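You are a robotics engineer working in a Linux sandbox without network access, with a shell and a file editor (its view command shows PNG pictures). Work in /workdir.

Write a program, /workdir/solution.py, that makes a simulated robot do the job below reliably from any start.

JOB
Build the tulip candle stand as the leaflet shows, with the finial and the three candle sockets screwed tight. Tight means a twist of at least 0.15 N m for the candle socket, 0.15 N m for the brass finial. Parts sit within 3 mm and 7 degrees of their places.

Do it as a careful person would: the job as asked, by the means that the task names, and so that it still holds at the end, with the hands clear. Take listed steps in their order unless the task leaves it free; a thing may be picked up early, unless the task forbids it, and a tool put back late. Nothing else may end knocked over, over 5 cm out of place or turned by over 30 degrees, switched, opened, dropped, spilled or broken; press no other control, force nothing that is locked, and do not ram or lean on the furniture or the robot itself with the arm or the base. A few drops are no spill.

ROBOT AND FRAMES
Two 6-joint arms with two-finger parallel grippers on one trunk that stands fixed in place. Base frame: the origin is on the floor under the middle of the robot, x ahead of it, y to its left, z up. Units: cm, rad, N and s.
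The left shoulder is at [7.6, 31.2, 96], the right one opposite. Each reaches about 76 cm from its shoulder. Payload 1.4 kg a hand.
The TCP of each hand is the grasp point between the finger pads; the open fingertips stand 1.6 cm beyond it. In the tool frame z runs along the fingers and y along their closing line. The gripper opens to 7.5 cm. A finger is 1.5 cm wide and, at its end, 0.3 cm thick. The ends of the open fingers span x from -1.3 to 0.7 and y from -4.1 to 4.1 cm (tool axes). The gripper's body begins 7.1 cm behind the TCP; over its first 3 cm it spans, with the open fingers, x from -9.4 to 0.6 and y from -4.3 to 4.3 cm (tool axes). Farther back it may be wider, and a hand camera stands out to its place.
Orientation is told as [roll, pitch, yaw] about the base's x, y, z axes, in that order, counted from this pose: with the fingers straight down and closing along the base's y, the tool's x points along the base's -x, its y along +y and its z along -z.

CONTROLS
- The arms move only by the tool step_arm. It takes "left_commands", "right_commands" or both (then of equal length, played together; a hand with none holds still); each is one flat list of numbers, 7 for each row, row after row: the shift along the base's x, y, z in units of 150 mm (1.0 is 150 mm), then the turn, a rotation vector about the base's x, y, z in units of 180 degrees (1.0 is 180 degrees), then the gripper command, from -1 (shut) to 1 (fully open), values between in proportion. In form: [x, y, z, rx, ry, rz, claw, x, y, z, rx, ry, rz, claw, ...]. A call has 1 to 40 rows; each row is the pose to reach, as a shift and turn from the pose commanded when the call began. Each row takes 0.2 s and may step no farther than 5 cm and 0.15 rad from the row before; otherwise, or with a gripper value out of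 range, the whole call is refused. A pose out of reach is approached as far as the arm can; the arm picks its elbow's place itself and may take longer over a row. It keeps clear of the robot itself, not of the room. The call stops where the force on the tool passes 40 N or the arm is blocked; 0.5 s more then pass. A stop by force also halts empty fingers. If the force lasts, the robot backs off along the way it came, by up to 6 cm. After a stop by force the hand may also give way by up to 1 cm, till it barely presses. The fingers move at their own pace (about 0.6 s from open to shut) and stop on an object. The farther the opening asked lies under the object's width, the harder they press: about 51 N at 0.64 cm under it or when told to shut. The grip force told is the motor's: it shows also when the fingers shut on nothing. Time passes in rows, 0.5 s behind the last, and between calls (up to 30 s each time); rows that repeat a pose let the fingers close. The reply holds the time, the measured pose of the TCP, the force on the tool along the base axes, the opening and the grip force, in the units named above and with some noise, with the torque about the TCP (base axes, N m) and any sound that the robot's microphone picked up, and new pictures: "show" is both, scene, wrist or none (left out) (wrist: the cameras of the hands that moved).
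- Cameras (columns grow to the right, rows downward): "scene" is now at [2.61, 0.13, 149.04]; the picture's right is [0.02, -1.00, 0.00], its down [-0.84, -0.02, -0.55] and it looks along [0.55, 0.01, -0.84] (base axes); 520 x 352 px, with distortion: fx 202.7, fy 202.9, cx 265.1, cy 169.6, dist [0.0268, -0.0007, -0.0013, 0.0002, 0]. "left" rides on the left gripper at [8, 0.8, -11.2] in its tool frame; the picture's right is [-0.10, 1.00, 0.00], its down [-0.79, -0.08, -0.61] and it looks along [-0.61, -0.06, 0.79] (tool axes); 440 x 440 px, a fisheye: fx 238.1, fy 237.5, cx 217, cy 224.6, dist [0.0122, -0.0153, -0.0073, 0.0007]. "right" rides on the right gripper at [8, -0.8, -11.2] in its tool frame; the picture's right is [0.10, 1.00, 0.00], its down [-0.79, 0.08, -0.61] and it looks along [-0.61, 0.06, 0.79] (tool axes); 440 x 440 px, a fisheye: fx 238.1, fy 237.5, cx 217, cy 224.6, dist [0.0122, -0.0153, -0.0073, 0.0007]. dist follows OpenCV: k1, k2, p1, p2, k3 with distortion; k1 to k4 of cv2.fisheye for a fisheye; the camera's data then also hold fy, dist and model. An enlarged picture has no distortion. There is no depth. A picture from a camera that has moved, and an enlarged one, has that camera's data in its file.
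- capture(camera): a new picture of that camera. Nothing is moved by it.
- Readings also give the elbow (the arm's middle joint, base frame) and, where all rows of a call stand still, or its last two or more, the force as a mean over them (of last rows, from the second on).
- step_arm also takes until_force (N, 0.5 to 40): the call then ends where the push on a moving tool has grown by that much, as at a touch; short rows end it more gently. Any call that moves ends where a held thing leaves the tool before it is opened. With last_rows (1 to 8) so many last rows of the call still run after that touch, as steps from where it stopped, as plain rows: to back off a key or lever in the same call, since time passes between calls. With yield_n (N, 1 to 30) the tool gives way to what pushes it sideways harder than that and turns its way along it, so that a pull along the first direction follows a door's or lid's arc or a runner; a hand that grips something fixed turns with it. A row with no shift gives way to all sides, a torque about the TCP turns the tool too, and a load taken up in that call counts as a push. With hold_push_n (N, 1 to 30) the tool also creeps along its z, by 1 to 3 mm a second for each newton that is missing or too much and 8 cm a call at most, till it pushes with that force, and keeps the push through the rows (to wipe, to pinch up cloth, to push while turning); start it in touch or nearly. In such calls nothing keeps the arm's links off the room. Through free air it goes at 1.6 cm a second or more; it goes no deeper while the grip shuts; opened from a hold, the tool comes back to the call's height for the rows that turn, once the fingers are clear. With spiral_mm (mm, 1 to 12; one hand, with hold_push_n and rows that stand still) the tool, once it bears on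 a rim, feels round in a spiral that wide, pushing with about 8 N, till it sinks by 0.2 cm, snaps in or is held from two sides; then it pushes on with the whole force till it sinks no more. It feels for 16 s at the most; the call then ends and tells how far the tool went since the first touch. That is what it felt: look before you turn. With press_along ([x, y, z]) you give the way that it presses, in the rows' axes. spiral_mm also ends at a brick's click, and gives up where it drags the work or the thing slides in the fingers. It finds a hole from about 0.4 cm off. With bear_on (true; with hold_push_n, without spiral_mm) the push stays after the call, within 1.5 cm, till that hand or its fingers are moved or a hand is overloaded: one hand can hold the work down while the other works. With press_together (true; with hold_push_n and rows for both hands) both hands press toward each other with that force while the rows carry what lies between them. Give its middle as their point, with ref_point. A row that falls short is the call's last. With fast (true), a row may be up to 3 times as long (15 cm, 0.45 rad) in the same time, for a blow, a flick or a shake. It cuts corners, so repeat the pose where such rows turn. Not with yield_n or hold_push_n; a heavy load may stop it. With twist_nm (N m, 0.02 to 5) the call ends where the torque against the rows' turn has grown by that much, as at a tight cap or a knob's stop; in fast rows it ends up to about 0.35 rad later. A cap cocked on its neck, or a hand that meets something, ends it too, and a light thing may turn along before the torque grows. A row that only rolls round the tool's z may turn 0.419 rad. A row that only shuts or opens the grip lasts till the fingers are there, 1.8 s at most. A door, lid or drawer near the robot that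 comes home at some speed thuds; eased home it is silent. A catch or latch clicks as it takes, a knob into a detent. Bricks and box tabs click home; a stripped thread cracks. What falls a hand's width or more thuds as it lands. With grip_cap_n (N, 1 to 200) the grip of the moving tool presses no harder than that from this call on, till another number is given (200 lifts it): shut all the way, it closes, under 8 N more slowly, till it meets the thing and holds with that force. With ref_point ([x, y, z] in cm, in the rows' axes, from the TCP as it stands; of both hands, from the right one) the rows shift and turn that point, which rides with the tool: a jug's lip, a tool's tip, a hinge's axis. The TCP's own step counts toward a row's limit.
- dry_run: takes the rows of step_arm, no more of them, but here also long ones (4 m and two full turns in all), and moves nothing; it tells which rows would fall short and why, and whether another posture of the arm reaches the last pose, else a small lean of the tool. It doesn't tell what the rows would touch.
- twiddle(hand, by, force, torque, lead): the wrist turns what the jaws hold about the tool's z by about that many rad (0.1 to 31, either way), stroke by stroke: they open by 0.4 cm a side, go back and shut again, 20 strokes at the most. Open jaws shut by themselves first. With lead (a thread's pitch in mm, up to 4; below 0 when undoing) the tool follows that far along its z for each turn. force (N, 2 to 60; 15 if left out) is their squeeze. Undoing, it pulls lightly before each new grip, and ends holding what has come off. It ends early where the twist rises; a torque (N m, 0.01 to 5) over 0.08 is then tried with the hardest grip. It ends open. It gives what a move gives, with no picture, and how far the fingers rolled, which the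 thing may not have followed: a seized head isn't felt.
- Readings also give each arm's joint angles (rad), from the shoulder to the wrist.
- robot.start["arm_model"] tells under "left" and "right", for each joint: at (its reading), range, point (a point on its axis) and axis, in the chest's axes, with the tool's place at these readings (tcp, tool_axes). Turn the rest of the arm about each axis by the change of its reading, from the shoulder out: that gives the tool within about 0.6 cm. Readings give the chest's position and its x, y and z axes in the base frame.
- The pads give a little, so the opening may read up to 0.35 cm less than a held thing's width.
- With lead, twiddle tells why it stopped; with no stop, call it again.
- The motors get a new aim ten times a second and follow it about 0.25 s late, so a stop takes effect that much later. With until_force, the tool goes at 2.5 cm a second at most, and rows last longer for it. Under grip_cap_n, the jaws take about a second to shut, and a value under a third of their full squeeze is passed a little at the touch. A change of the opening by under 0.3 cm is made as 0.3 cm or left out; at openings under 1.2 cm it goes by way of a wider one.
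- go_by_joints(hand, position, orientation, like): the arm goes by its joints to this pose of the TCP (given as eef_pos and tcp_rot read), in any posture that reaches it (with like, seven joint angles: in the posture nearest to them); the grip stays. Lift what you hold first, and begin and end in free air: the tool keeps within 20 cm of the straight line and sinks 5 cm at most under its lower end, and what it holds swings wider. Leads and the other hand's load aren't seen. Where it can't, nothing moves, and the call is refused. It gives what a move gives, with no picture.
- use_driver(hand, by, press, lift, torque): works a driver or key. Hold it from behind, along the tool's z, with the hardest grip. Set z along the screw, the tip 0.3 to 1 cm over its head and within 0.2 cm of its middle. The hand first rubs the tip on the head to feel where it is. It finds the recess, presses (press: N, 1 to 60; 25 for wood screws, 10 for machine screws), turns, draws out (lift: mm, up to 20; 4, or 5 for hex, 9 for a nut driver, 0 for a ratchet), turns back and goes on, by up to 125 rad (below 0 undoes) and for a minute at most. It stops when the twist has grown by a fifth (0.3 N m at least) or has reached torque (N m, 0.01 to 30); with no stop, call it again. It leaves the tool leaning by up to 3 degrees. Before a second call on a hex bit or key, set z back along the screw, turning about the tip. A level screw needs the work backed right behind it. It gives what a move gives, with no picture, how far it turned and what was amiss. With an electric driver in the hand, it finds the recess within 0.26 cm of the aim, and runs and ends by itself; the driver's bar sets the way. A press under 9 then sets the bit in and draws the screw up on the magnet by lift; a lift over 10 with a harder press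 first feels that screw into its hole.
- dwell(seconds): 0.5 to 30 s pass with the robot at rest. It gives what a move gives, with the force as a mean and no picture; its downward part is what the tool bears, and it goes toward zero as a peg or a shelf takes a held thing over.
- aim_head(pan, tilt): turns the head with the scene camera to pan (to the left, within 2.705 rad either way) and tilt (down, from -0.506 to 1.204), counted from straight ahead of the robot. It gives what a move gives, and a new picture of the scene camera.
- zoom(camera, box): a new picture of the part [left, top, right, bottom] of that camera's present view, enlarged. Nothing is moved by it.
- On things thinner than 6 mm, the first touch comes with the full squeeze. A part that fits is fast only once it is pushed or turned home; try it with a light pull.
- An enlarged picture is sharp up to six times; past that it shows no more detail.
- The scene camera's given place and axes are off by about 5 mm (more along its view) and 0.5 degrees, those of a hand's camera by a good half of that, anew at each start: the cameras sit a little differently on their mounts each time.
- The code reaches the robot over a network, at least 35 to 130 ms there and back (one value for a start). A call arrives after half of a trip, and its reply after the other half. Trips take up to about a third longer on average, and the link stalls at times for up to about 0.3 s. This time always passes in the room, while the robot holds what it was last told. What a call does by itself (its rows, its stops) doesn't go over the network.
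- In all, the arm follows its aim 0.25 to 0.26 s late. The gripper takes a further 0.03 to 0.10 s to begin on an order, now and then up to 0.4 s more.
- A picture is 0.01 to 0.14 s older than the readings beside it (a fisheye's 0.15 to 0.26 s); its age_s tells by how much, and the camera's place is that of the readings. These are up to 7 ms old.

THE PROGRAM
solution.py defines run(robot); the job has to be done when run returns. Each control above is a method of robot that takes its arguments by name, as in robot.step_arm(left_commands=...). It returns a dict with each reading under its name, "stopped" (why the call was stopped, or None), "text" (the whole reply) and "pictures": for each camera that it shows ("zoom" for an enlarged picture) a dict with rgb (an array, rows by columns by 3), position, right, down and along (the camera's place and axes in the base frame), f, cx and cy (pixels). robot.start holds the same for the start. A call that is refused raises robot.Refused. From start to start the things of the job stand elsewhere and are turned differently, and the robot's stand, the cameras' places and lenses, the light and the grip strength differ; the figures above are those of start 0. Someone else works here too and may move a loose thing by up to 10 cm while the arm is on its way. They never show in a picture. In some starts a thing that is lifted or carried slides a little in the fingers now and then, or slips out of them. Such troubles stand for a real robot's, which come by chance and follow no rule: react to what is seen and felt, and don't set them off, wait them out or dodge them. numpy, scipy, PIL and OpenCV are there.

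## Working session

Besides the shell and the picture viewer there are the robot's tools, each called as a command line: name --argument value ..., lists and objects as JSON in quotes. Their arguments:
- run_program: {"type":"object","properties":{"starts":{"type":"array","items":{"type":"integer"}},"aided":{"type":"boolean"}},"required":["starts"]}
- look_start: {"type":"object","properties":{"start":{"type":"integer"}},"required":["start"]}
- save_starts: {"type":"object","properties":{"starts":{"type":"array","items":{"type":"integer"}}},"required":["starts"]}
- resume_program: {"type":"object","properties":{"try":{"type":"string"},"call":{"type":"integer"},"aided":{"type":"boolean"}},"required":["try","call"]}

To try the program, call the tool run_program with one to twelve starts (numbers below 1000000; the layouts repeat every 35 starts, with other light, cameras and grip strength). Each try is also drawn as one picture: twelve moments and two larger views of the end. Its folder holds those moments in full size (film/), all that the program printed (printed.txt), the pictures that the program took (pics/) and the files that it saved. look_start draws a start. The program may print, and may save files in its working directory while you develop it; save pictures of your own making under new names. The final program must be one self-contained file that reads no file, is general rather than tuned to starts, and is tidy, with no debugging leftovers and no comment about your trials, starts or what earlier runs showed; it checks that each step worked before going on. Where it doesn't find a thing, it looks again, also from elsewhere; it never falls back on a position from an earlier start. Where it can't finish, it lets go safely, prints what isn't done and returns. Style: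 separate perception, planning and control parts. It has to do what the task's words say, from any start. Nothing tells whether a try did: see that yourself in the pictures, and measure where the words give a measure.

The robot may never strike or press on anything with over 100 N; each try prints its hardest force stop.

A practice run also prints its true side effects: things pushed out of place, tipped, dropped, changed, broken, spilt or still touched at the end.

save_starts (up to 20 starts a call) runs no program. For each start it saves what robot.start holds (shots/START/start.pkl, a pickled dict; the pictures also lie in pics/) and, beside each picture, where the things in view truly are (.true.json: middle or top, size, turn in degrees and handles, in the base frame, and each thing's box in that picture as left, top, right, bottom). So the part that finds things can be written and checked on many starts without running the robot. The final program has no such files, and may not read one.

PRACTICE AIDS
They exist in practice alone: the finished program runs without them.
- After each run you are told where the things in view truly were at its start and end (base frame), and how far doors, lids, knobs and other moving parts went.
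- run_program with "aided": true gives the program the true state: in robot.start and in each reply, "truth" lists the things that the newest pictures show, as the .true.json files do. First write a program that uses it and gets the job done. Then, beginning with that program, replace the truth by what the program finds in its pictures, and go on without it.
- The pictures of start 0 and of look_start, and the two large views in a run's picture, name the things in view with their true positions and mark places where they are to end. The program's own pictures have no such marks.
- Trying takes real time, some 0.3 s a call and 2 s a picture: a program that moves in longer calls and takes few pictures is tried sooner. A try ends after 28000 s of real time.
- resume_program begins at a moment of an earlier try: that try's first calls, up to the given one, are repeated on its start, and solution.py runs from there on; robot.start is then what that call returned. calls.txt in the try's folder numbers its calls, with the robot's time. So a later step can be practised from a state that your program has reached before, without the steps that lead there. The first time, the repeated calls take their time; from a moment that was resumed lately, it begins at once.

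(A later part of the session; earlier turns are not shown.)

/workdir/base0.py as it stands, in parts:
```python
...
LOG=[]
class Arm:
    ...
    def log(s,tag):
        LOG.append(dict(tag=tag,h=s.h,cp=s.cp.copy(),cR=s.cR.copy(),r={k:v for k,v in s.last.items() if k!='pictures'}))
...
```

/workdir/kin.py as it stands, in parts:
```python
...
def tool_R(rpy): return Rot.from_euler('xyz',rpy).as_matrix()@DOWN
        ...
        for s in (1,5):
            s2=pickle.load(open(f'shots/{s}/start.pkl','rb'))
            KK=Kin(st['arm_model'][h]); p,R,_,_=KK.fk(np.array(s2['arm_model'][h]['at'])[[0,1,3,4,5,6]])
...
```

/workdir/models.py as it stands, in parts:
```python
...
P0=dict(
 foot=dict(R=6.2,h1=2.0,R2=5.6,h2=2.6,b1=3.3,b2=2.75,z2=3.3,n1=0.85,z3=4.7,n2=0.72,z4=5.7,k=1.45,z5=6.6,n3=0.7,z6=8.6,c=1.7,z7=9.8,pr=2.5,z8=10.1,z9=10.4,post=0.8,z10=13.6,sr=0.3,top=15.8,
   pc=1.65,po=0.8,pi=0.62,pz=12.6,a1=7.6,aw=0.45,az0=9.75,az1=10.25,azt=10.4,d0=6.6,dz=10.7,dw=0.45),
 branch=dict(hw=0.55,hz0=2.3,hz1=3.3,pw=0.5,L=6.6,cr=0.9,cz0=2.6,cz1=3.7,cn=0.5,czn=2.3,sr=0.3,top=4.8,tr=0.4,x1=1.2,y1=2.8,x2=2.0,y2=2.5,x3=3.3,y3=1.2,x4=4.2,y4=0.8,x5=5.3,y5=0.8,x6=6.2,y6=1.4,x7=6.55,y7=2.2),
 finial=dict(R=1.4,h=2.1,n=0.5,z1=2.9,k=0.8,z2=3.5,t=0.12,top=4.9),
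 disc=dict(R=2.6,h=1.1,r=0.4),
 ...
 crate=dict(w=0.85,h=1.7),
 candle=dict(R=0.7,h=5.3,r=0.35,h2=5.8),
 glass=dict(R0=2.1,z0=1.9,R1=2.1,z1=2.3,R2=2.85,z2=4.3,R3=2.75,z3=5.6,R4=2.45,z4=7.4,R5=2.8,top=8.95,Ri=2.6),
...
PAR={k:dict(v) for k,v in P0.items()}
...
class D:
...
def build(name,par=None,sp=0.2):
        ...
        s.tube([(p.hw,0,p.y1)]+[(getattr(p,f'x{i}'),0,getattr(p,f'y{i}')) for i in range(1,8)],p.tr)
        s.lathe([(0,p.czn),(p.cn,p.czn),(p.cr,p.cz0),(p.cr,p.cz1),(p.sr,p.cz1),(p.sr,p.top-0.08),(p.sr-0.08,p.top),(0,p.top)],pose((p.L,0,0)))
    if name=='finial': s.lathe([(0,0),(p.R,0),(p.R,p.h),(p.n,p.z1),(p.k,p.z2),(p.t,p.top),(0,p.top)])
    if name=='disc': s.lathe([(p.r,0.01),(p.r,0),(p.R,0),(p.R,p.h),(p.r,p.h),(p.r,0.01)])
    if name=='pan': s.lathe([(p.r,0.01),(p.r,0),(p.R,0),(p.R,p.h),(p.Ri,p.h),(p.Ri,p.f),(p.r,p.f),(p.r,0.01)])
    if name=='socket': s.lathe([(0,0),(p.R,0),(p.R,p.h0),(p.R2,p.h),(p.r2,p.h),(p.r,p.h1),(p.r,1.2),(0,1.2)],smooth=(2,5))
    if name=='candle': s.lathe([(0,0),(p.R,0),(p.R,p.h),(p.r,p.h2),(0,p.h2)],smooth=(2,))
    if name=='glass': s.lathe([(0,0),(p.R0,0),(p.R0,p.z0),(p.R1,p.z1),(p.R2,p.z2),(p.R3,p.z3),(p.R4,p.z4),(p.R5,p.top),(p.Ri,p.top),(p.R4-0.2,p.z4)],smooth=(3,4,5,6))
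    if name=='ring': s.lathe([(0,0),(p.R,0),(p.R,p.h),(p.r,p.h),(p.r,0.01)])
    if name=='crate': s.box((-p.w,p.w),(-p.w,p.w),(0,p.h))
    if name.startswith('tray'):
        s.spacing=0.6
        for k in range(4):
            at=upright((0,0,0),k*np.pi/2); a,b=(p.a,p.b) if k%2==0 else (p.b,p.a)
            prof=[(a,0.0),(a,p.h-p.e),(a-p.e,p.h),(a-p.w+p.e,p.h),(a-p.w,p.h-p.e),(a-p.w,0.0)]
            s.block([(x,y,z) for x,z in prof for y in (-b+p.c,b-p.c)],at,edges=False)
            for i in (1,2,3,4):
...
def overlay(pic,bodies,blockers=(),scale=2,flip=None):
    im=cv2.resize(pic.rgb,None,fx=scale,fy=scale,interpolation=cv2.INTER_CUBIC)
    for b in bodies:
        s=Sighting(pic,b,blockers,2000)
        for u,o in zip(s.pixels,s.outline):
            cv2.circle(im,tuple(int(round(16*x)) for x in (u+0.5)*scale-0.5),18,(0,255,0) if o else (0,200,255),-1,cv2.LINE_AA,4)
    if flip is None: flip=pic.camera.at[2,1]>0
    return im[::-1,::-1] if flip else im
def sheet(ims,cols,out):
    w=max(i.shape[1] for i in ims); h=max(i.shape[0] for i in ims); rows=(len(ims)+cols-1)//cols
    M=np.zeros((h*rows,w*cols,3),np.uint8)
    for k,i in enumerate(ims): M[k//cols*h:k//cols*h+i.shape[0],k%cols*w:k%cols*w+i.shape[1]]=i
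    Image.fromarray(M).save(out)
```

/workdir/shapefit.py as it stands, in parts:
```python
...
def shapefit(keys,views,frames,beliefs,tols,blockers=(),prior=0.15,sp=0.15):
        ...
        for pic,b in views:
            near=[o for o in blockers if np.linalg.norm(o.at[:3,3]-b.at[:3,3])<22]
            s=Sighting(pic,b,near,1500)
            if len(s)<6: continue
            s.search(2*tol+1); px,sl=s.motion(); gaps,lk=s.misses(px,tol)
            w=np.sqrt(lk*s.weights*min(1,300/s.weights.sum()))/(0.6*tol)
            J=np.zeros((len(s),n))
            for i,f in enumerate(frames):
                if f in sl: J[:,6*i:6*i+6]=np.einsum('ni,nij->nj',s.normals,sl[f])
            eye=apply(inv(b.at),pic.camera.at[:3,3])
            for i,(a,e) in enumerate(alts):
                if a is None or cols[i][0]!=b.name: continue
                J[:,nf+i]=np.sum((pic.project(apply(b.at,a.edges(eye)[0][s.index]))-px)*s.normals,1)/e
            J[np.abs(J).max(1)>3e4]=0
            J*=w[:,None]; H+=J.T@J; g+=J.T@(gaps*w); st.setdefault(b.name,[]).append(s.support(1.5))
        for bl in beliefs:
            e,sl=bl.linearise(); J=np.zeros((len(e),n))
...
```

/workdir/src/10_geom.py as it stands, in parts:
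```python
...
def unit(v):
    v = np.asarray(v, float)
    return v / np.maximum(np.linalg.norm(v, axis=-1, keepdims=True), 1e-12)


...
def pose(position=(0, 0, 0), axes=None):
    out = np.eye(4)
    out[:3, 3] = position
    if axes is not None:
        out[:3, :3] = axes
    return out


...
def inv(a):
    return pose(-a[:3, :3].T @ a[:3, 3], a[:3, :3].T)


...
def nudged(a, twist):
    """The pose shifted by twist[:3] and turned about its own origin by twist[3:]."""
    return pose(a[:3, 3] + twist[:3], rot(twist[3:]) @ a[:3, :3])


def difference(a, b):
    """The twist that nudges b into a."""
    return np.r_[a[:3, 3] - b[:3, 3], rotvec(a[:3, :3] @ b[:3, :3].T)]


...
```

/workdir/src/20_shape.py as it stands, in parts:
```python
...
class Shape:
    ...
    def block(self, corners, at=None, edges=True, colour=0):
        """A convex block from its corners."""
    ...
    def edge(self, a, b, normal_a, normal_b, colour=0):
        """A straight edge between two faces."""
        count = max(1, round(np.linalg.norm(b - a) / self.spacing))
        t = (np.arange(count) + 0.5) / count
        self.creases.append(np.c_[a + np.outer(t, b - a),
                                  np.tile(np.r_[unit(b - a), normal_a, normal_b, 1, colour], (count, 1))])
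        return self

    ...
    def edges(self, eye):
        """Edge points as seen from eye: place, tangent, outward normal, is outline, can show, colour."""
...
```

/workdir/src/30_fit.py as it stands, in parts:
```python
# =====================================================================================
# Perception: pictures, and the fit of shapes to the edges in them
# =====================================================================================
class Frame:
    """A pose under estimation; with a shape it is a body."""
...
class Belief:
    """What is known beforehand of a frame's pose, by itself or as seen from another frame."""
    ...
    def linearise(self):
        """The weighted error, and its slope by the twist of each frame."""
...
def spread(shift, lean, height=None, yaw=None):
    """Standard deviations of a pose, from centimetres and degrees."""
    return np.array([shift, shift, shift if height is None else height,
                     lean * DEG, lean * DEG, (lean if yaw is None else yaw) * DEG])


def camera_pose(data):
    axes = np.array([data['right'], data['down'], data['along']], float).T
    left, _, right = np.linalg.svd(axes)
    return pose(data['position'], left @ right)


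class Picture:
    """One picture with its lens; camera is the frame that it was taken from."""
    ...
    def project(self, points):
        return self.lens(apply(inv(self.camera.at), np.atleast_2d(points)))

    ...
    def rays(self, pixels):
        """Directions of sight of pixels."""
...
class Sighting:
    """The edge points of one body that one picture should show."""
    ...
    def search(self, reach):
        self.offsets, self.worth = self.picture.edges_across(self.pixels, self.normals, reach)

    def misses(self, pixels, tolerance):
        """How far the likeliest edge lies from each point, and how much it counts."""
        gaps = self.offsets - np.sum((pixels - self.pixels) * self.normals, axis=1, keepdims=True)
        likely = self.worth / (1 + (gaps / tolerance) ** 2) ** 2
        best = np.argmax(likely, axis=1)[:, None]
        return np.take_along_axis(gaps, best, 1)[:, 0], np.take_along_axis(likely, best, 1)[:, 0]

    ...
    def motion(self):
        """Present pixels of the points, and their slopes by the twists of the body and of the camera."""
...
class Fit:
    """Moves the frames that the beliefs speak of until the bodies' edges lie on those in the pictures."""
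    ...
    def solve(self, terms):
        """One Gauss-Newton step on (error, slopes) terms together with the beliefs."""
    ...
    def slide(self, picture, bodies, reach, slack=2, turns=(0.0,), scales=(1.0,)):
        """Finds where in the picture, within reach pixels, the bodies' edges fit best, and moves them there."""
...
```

View /workdir/v/a.png

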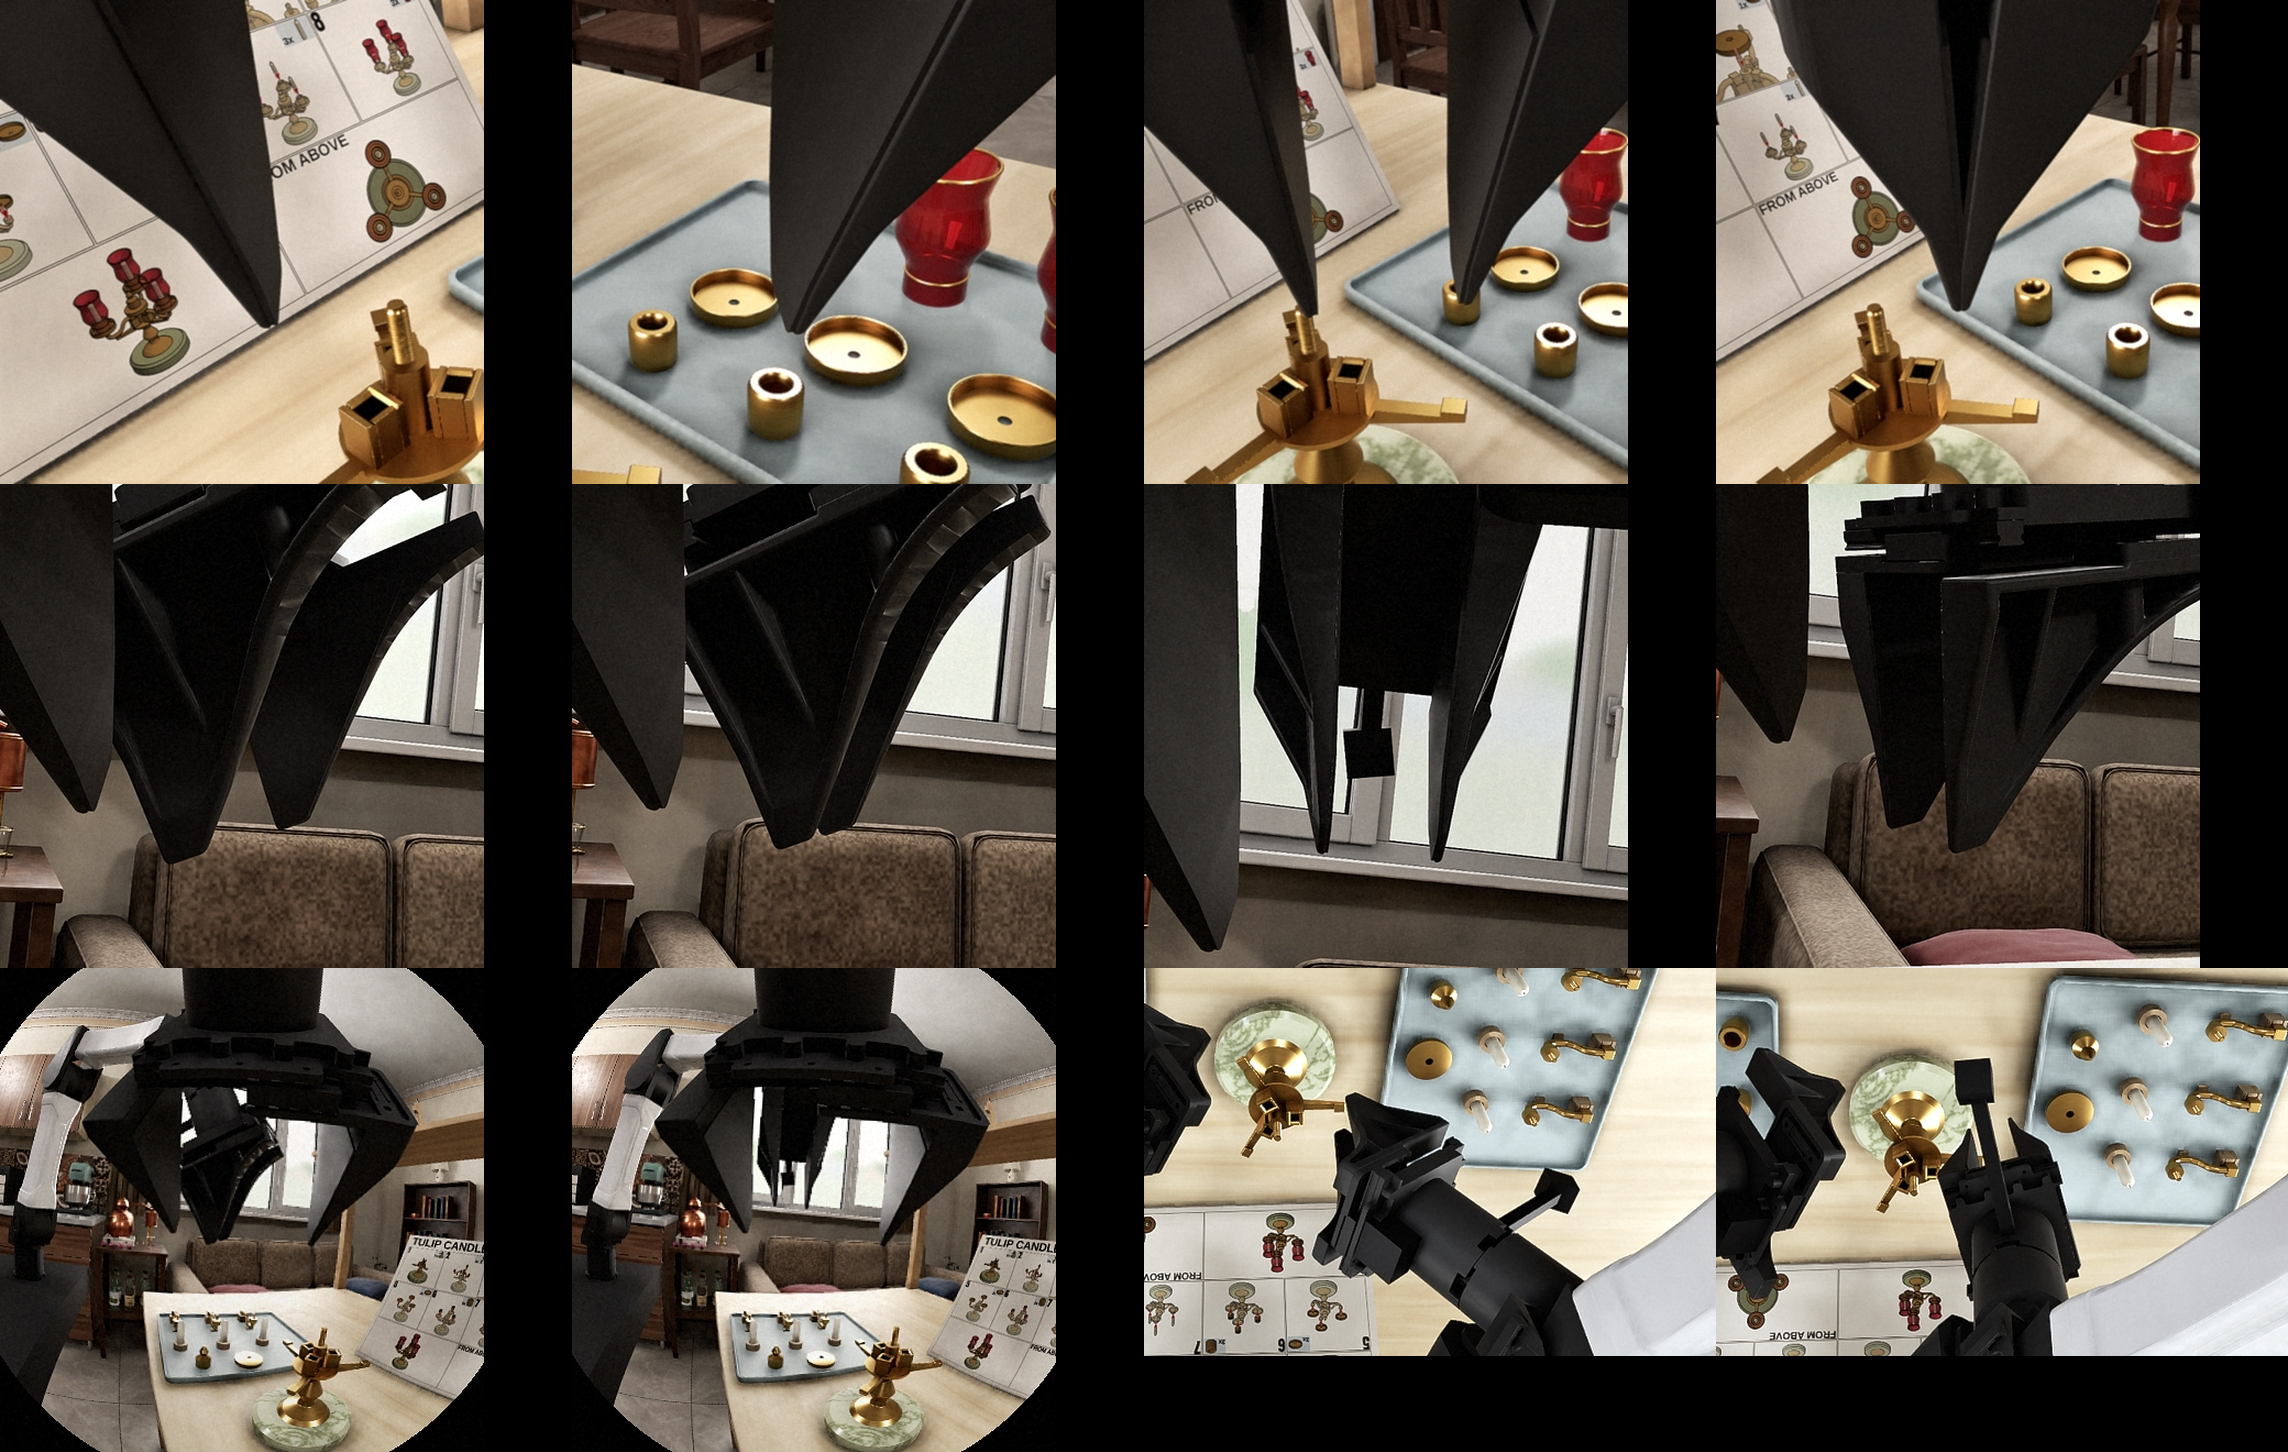

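```bash
cd /workdir; python3 - <<'EOF'
s=open('models.py').read()
s=s.replace(" candle=dict("," grip=dict(xa=0.4,za=1.6,xb=-0.6,zb=1.55,xf=0.4,xk=-3.6,t0=0.22,t1=0.9,zr=-0.9,xr=-0.6,yr=0.6,x2=-1.3,y2=2.1,x3=-3.0,y3=2.1),\n candle=dict(",1)
s=s.replace("    if name=='ring':","""    if name.startswith('grip'):
        w=float(name[4:])/2; p=D(par or PAR['grip'])
        for sg in (1,-1):
            pl=[(p.xa,0,p.za),(p.xb,0,p.zb),(p.xk,0,-3.5),(p.xf,0,-3.5)]
            pl+=[(x,p.t0+(p.t1-p.t0)*(1.6-z)/5.1,z) for x,_,z in pl]
            s.block([(x,sg*(y+w),z) for x,y,z in pl]); 
            rib=[(p.xr,p.yr,p.zr),(p.x2,p.y2,-3.5),(p.x3,p.y3,-3.5),(p.x2,0.3,-3.5),(p.x3,0.3,-3.5)]
            s.block([(x,sg*(y+w),z) for x,y,z in rib])
        s.creases=[c[c[:,2]>-3.45] for c in s.creases]
        for c in s.creases: c[:,12]=0
    if name=='ring':""")
open('models.py','w').write(s)
EOF
cat > m3.py <<'EOF'
from models import *
from scipy.optimize import least_squares
from kin import tool_R
P=pickle.load(open('runs/005_start0/pics.pkl','rb')); LOG=pickle.load(open('runs/005_start0/log.pkl','rb'))
def tool(r,h): return pose(r[h+'_eef_pos'],tool_R(r[h+'_tcp_rot']))
PAR['grip']=dict(P0['grip'])
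V=[]  # (picture, Frame tool, width, belief)
for names,w,li in ((['own1_0','own1_1'],7.49,3),(['own-0.2_0'],2.94,4),(['own-1_0'],0,5),(['oth1_0'],7.49,3),(['oth-0.2_0'],2.94,4),(['othb_0'],2.94,7),(['othc_0'],2.94,8)):
    T=tool(LOG[li]['r'],'left'); rel=inv(T)@camera_pose(P[names[0]]); own=names[0].startswith('own')
    if own and V: cam=V[0][0].camera
    else: cam=Frame(rel)
    for n in names: V.append((Picture(P[n],cam),w,Belief(cam,spread(0.3,0.35) if own else spread(0.7,2),mean=rel),own))
print(inv(tool(LOG[3]['r'],'left'))@camera_pose(P['own1']))
ims=[]
for pic,w,b,own in V:
    g=Frame(np.eye(4),build(f'grip{w}',PAR['grip']))
    if not own: Fit([(pic,g)],[b]).slide(pic,[g],70,4)
    ims.append(overlay(pic,[g],scale=1.1,flip=True))
sheet(ims,4,'v/a.png')
EOF
python3 m3.py
```

```text
[[ -0.097  -0.786  -0.61    8.084]
 [  0.995  -0.076  -0.06    0.867]
 [  0.001  -0.613   0.79  -11.176]
 [  0.      0.      0.      1.   ]]
```

View /workdir/v/a.png

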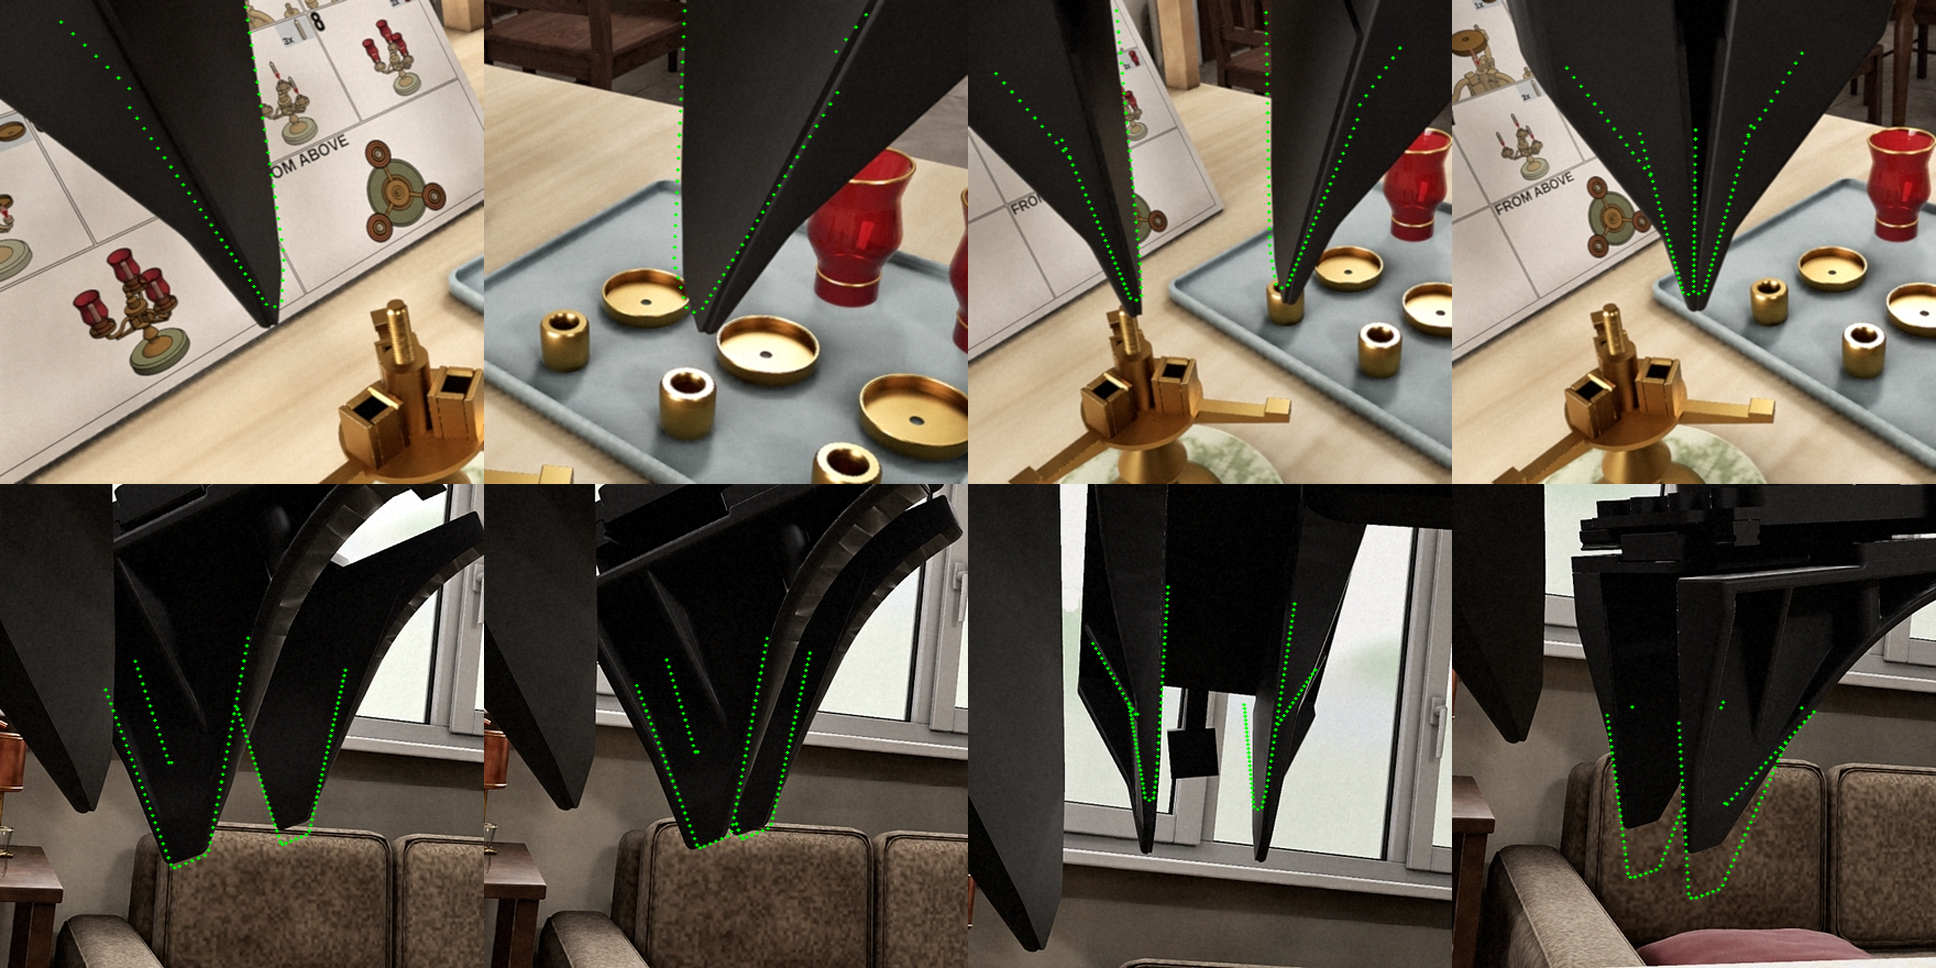

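```bash
cd /workdir; cat > m3.py <<'EOF'
from models import *
from kin import tool_R
P=pickle.load(open('runs/005_start0/pics.pkl','rb')); LOG=pickle.load(open('runs/005_start0/log.pkl','rb'))
def tool(r,h): return pose(r[h+'_eef_pos'],tool_R(r[h+'_tcp_rot']))
par=dict(xa=0.6,za=1.6,xb=-0.4,zb=1.5,xf=1.0,xk=-3.7,t0=0.22,t1=1.0,zr=0.0,xr=0.55,yr=0.6,x2=0.8,y2=2.3,x3=-2.5,y3=2.3)
V=[]
for names,w,li in ((['own1_0','own1_1'],7.49,3),(['own-0.2_0'],2.94,4),(['own-1_0'],0,5),(['oth1_0'],7.49,3),(['oth-0.2_0'],2.94,4),(['othb_0'],2.94,7),(['othc_0'],2.94,8)):
    T=tool(LOG[li]['r'],'left'); rel=inv(T)@camera_pose(P[names[0]]); own=names[0].startswith('own')
    if (own and V) or names[0]=='oth-0.2_0': cam=V[0 if own else -1][0].camera
    else: cam=Frame(rel)
    for n in names: V.append((Picture(P[n],cam),w,Belief(cam,spread(0.3,0.35) if own else spread(0.5,1.5),mean=rel),own))
# rough start for the other camera: the tip's front corner in the turned, 1.1x picture
for i,uv,sg in ((4,(172,379),-1),(6,(178,369),-1),(7,(240,368),-1)):
    pic,w,b,_=V[i]; uv=np.array([439,439])-np.array(uv)/1.1
    for _ in range(3):
        X_=np.array([.6,sg*w/2,1.6]); r=pic.rays(uv)[0]; d=X_-pic.camera.at[:3,3]; pic.camera.at[:3,3]+=d-r*(d@r)
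for s in range(20):
    st=pickle.load(open(f'shots/{s}/start.pkl','rb'))
    for h in ('left','right'):
        rel=inv(tool(st,h))@camera_pose(st['pictures'][h]); cam=Frame(rel)
        if s<4: print(h,rel[:3,3],rel[:3,2],st['pictures'][h]['f'])
        V.append((Picture(st['pictures'][h],cam),7.49,Belief(cam,spread(0.3,0.35)),True))
frames=list(dict.fromkeys(v[0].camera for v in V)); bel={v[0].camera:v[2] for v in V}
keys=list(par); nf=6*len(frames); p0=dict(par)
for tol in (8,8,6,6,4,4,3,3,2,2,1.5,1.5,1):
    n=nf+len(keys); H=np.zeros((n,n)); g=np.zeros(n)
    SH={}
    for w in (7.49,2.94,0):
        SH[w]=[build(f'grip{w}',par,0.1)]+[build(f'grip{w}',dict(par,**{k:par[k]+1e-6}),0.1) for k in keys]
    for vi,(pic,w,b,own) in enumerate(V):
        t=tol if vi<8 else max(1,tol/2)
        G=Frame(np.eye(4),SH[w][0]); s=Sighting(pic,G,[],1500); s.search(2*t+1); px,sl=s.motion(); gaps,lk=s.misses(px,t)
        wt=np.sqrt(lk*s.weights)/(0.6*t); J=np.zeros((len(s),n)); i=frames.index(pic.camera)
        J[:,6*i:6*i+6]=np.einsum('ni,nij->nj',s.normals,sl[pic.camera]); eye=pic.camera.at[:3,3]
        N=len(G.shape.edges(eye)[0])
        for k,a in enumerate(SH[w][1:]):
            pts=a.edges(eye)[0]
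            if len(pts)==N: J[:,nf+k]=np.sum((pic.project(pts[s.index])-px)*s.normals,1)/1e-6
        J[np.abs(J).max(1)>3e4]=0
        J*=wt[:,None]; H+=J.T@J; g+=J.T@(gaps*wt)
    for f,b in bel.items():
        e,sl=b.linearise(); i=6*frames.index(f); H[i:i+6,i:i+6]+=sl[f].T@sl[f]; g[i:i+6]-=sl[f].T@e
    for k,key in enumerate(keys): H[nf+k,nf+k]+=1/0.3**2; g[nf+k]-=(par[key]-p0[key])/0.3**2
    d=np.linalg.solve(H,g)
    for i,f in enumerate(frames): f.at=nudged(f.at,d[6*i:6*i+6])
    for k,key in enumerate(keys): par[key]+=float(d[nf+k])
print({k:round(v,3) for k,v in par.items()})
E=np.array([difference(f.at,bel[f].mean)*[1,1,1,57,57,57] for f in frames]); print(E[:6]); print(E[4::2].mean(0),E[5::2].mean(0),E[4:].std(0))
sheet([overlay(pic,[Frame(np.eye(4),build(f'grip{w}',par))],scale=1.1,flip=True) for pic,w,b,own in V[:12]],4,'v/a.png')
EOF
python3 m3.py
```

```text
left [  8.032   0.903 -11.174] [-0.608 -0.06   0.791] 238.1
right [  7.913  -0.767 -11.101] [-0.608  0.058  0.791] 238.1
left [  7.882   0.808 -11.159] [-0.609 -0.058  0.791] 238.1
right [  8.052  -0.891 -11.111] [-0.609  0.061  0.791] 238.1
left [  7.902   0.898 -11.159] [-0.61  -0.059  0.79 ] 238.1
right [  7.979  -0.866 -11.121] [-0.609  0.06   0.791] 238.1
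left [  7.921   0.764 -11.161] [-0.61 -0.06  0.79] 238.1
right [  8.055  -0.82  -11.111] [-0.61   0.059  0.79 ] 238.1
{'xa': 0.844, 'za': 1.457, 'xb': -0.58, 'zb': 1.385, 'xf': 0.733, 'xk': -3.941, 't0': 0.022, 't1': 1.291, 'zr': 0.0, 'xr': 0.765, 'yr': 0.196, 'x2': 0.959, 'y2': 1.37, 'x3': -2.336, 'y3': 2.376}
[[-0.204 -0.097  0.048 -0.242 -0.066 -0.445]
 [-1.209 -0.052 -1.393  2.281 -2.19  -1.999]
 [ 0.901  0.063 -0.616  1.311  0.854 -0.681]
 [-0.687  1.354 -1.482  3.419  1.582  0.379]
 [-0.285 -0.04   0.047 -0.19   0.21  -0.04 ]
 [-0.054 -0.079 -0.019  0.357 -0.083 -0.22 ]]
[ 0.031  0.009  0.081 -0.184  0.014  0.148] [-0.007  0.005 -0.     0.043 -0.019 -0.139] [0.31  0.169 0.271 0.196 0.14  0.186]
```

View /workdir/v/a.png

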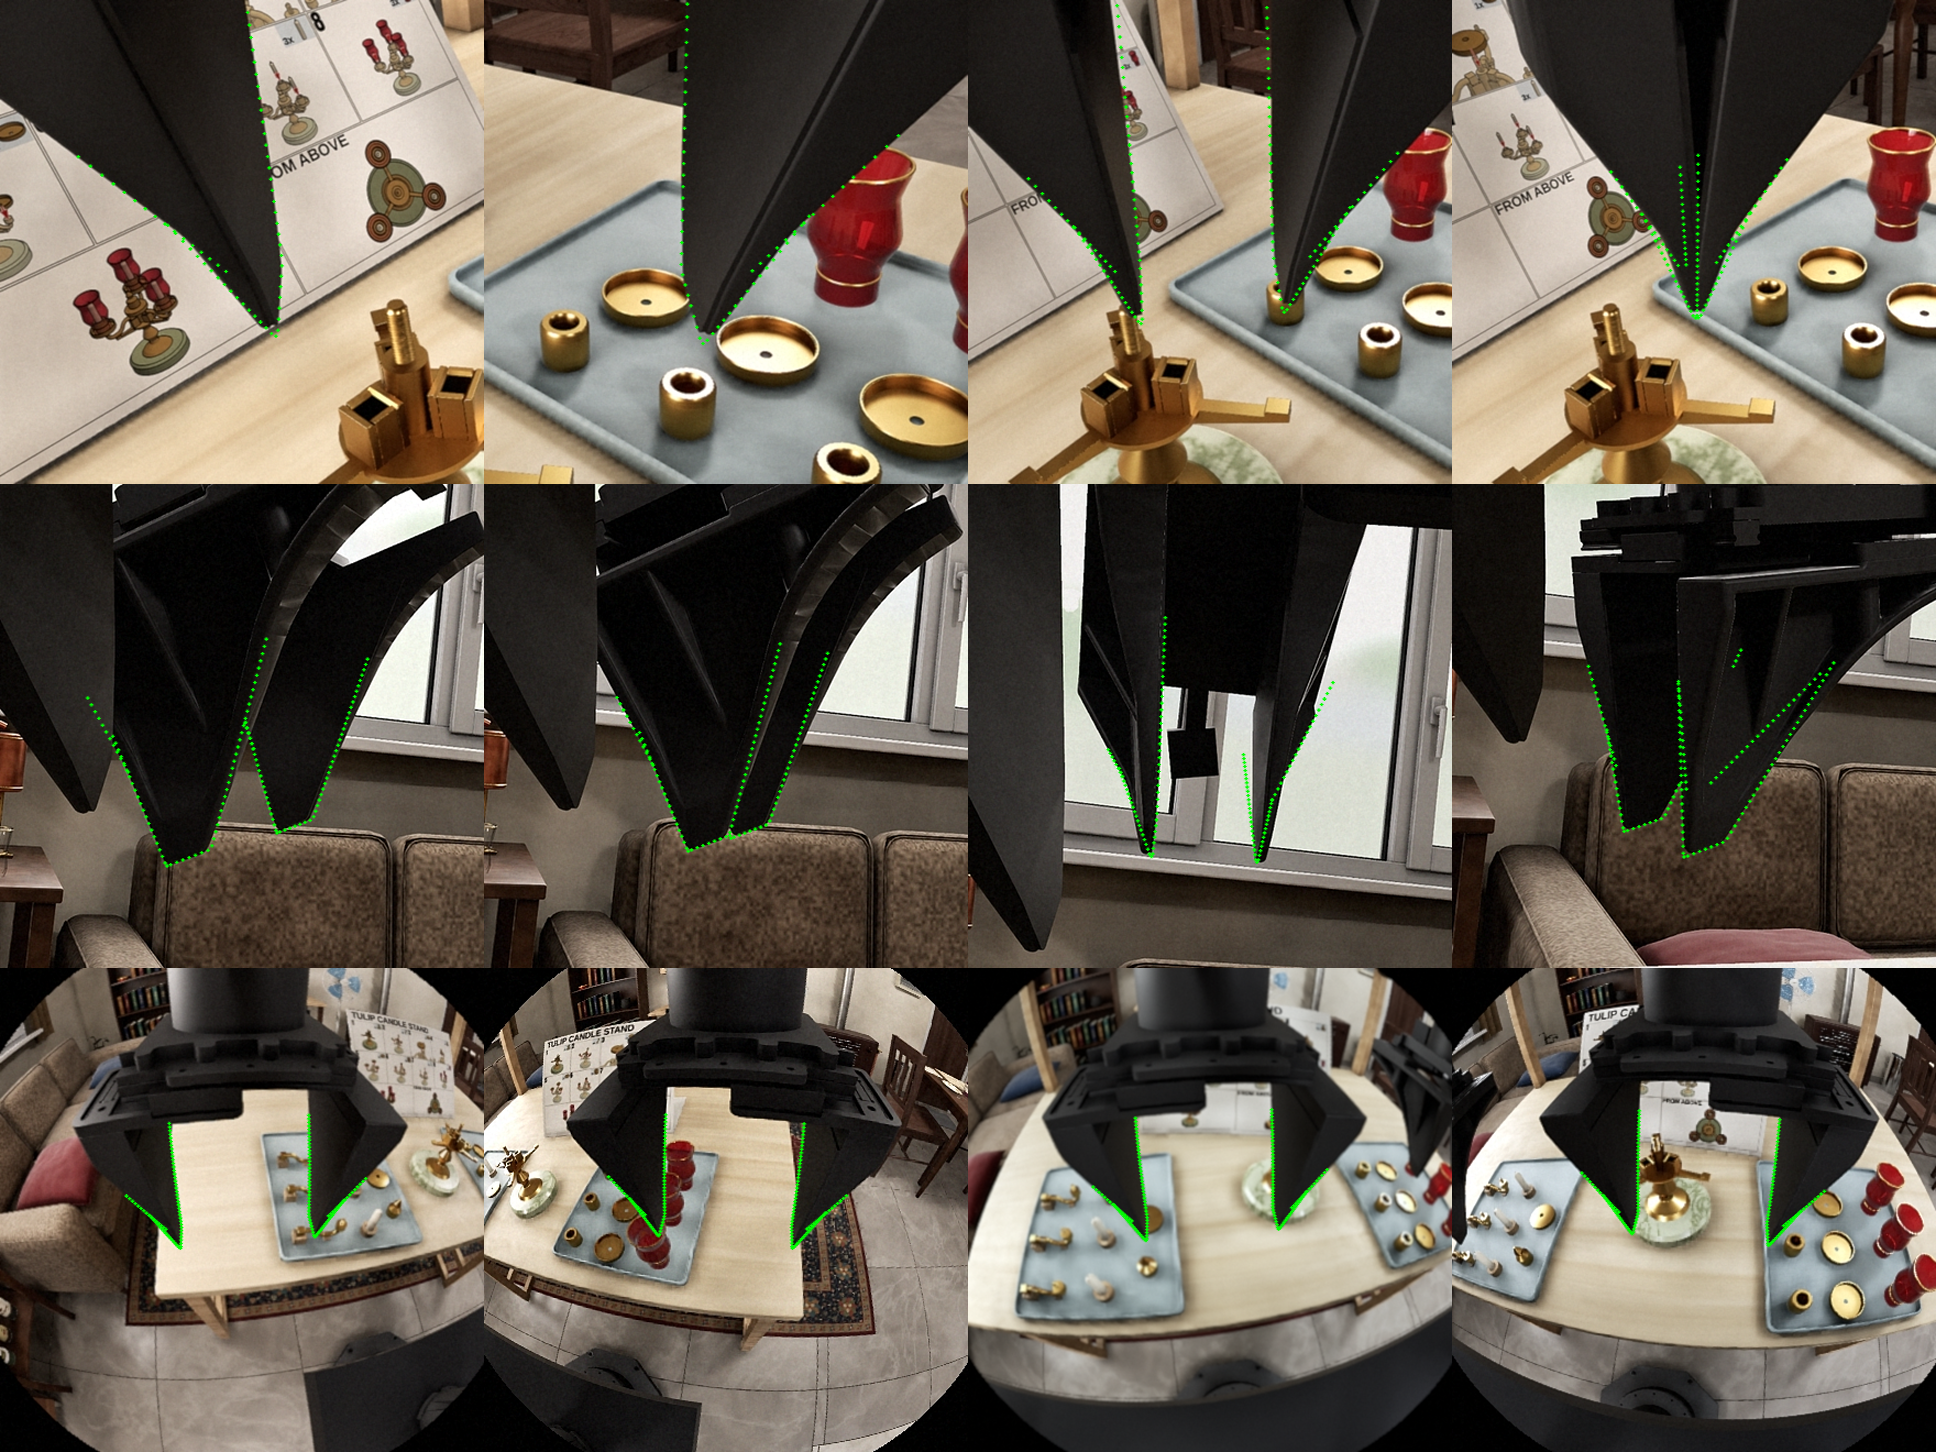

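```bash
cd /workdir; python3 - <<'EOF'
s=open('models.py').read()
a=s.index("        for sg in (1,-1):"); b=s.index("        s.creases=[c[c[:,2]>-3.45]")
s=s[:a]+"""        secs=[[(p.xa,0,p.za),(p.xb,0,p.zb),(p.xb,p.t0,p.zb),(p.xa,p.t0,p.za)],
              [(p.xr,p.ir,p.zr),(p.xs,p.ir,p.zr),(p.xs,p.ys,p.zr),(p.xr,p.yr,p.zr)],
              [(p.xf,p.i2,-3.5),(p.xk,p.i2,-3.5),(p.xk,p.t1,-3.5),(p.xf,p.y2,-3.5)]]
        for sg in (1,-1):
            S=np.array(secs,float); S[:,:,1]=sg*(S[:,:,1]+w)
            for i in (0,1):
                s.block(np.vstack(S[i:i+2]),edges=False); mid=S[i:i+2].mean((0,1))
                def nrm(j):
                    n=unit(np.cross(S[i+1,(j+1)%4]-S[i,j%4],S[i+1,j%4]-S[i,(j+1)%4])); return n*np.sign(n@(S[i,j%4]-mid))
                for j in range(4):
                    s.edge(S[i,j],S[i+1,j],nrm(j-1),nrm(j))
                    if i==0: s.edge(S[0,j],S[0,(j+1)%4],nrm(j),Z)
"""+s[b:]
open('models.py','w').write(s)
s=open('m3.py').read()
a=s.index('par=dict('); b=s.index('V=[]')
s=s[:a]+"par=dict(xa=0.65,za=1.5,xb=-0.45,zb=1.45,t0=0.2,zr=-0.2,xr=0.7,xs=-1.6,ir=0.03,ys=0.5,yr=0.55,xf=0.75,xk=-3.9,i2=0.1,t1=1.0,y2=1.9)\n"+s[b:]
s=s.replace("wt=np.sqrt(lk*s.weights)/(0.6*t)","wt=np.sqrt(lk*s.weights*(1 if vi<8 else 0.3))/(0.6*t)").replace("1/0.3**2","1/0.1**2").replace("/0.3**2","/0.1**2").replace("V[:12]","V[:8]").replace("(8,8,6,6,4,4,3,3,2,2,1.5,1.5,1)","(8,8,6,6,4,4,3,3,2,2,1.5,1.5,1.5,1.5,1,1)")
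open('m3.py','w').write(s)
EOF
python3 m3.py | tail -9
```

```text
right [  8.055  -0.82  -11.111] [-0.61   0.059  0.79 ] 238.1
{'xa': 0.789, 'za': 1.662, 'xb': -0.329, 'zb': 1.652, 't0': 0.325, 'zr': -0.2, 'xr': 0.783, 'xs': -1.933, 'ir': 0.017, 'ys': 0.692, 'yr': 0.485, 'xf': 0.721, 'xk': -4.301, 'i2': 0.109, 't1': 0.931, 'y2': 1.824}
[[-0.181  0.087  0.249  0.303  0.329 -0.048]
 [-0.325  0.185 -0.992  2.53  -0.841 -0.762]
 [-0.308  0.358 -1.21   0.539 -2.447 -0.784]
 [-0.215  0.398 -0.652  1.588  1.189  0.266]
 [-0.18   0.014  0.284  0.036  0.036 -0.028]
 [ 0.026 -0.103  0.182  0.192 -0.003 -0.13 ]]
[ 0.134  0.027  0.323 -0.055  0.056  0.073] [ 0.078  0.001  0.209 -0.05   0.033 -0.033] [0.325 0.167 0.262 0.117 0.066 0.104]
```

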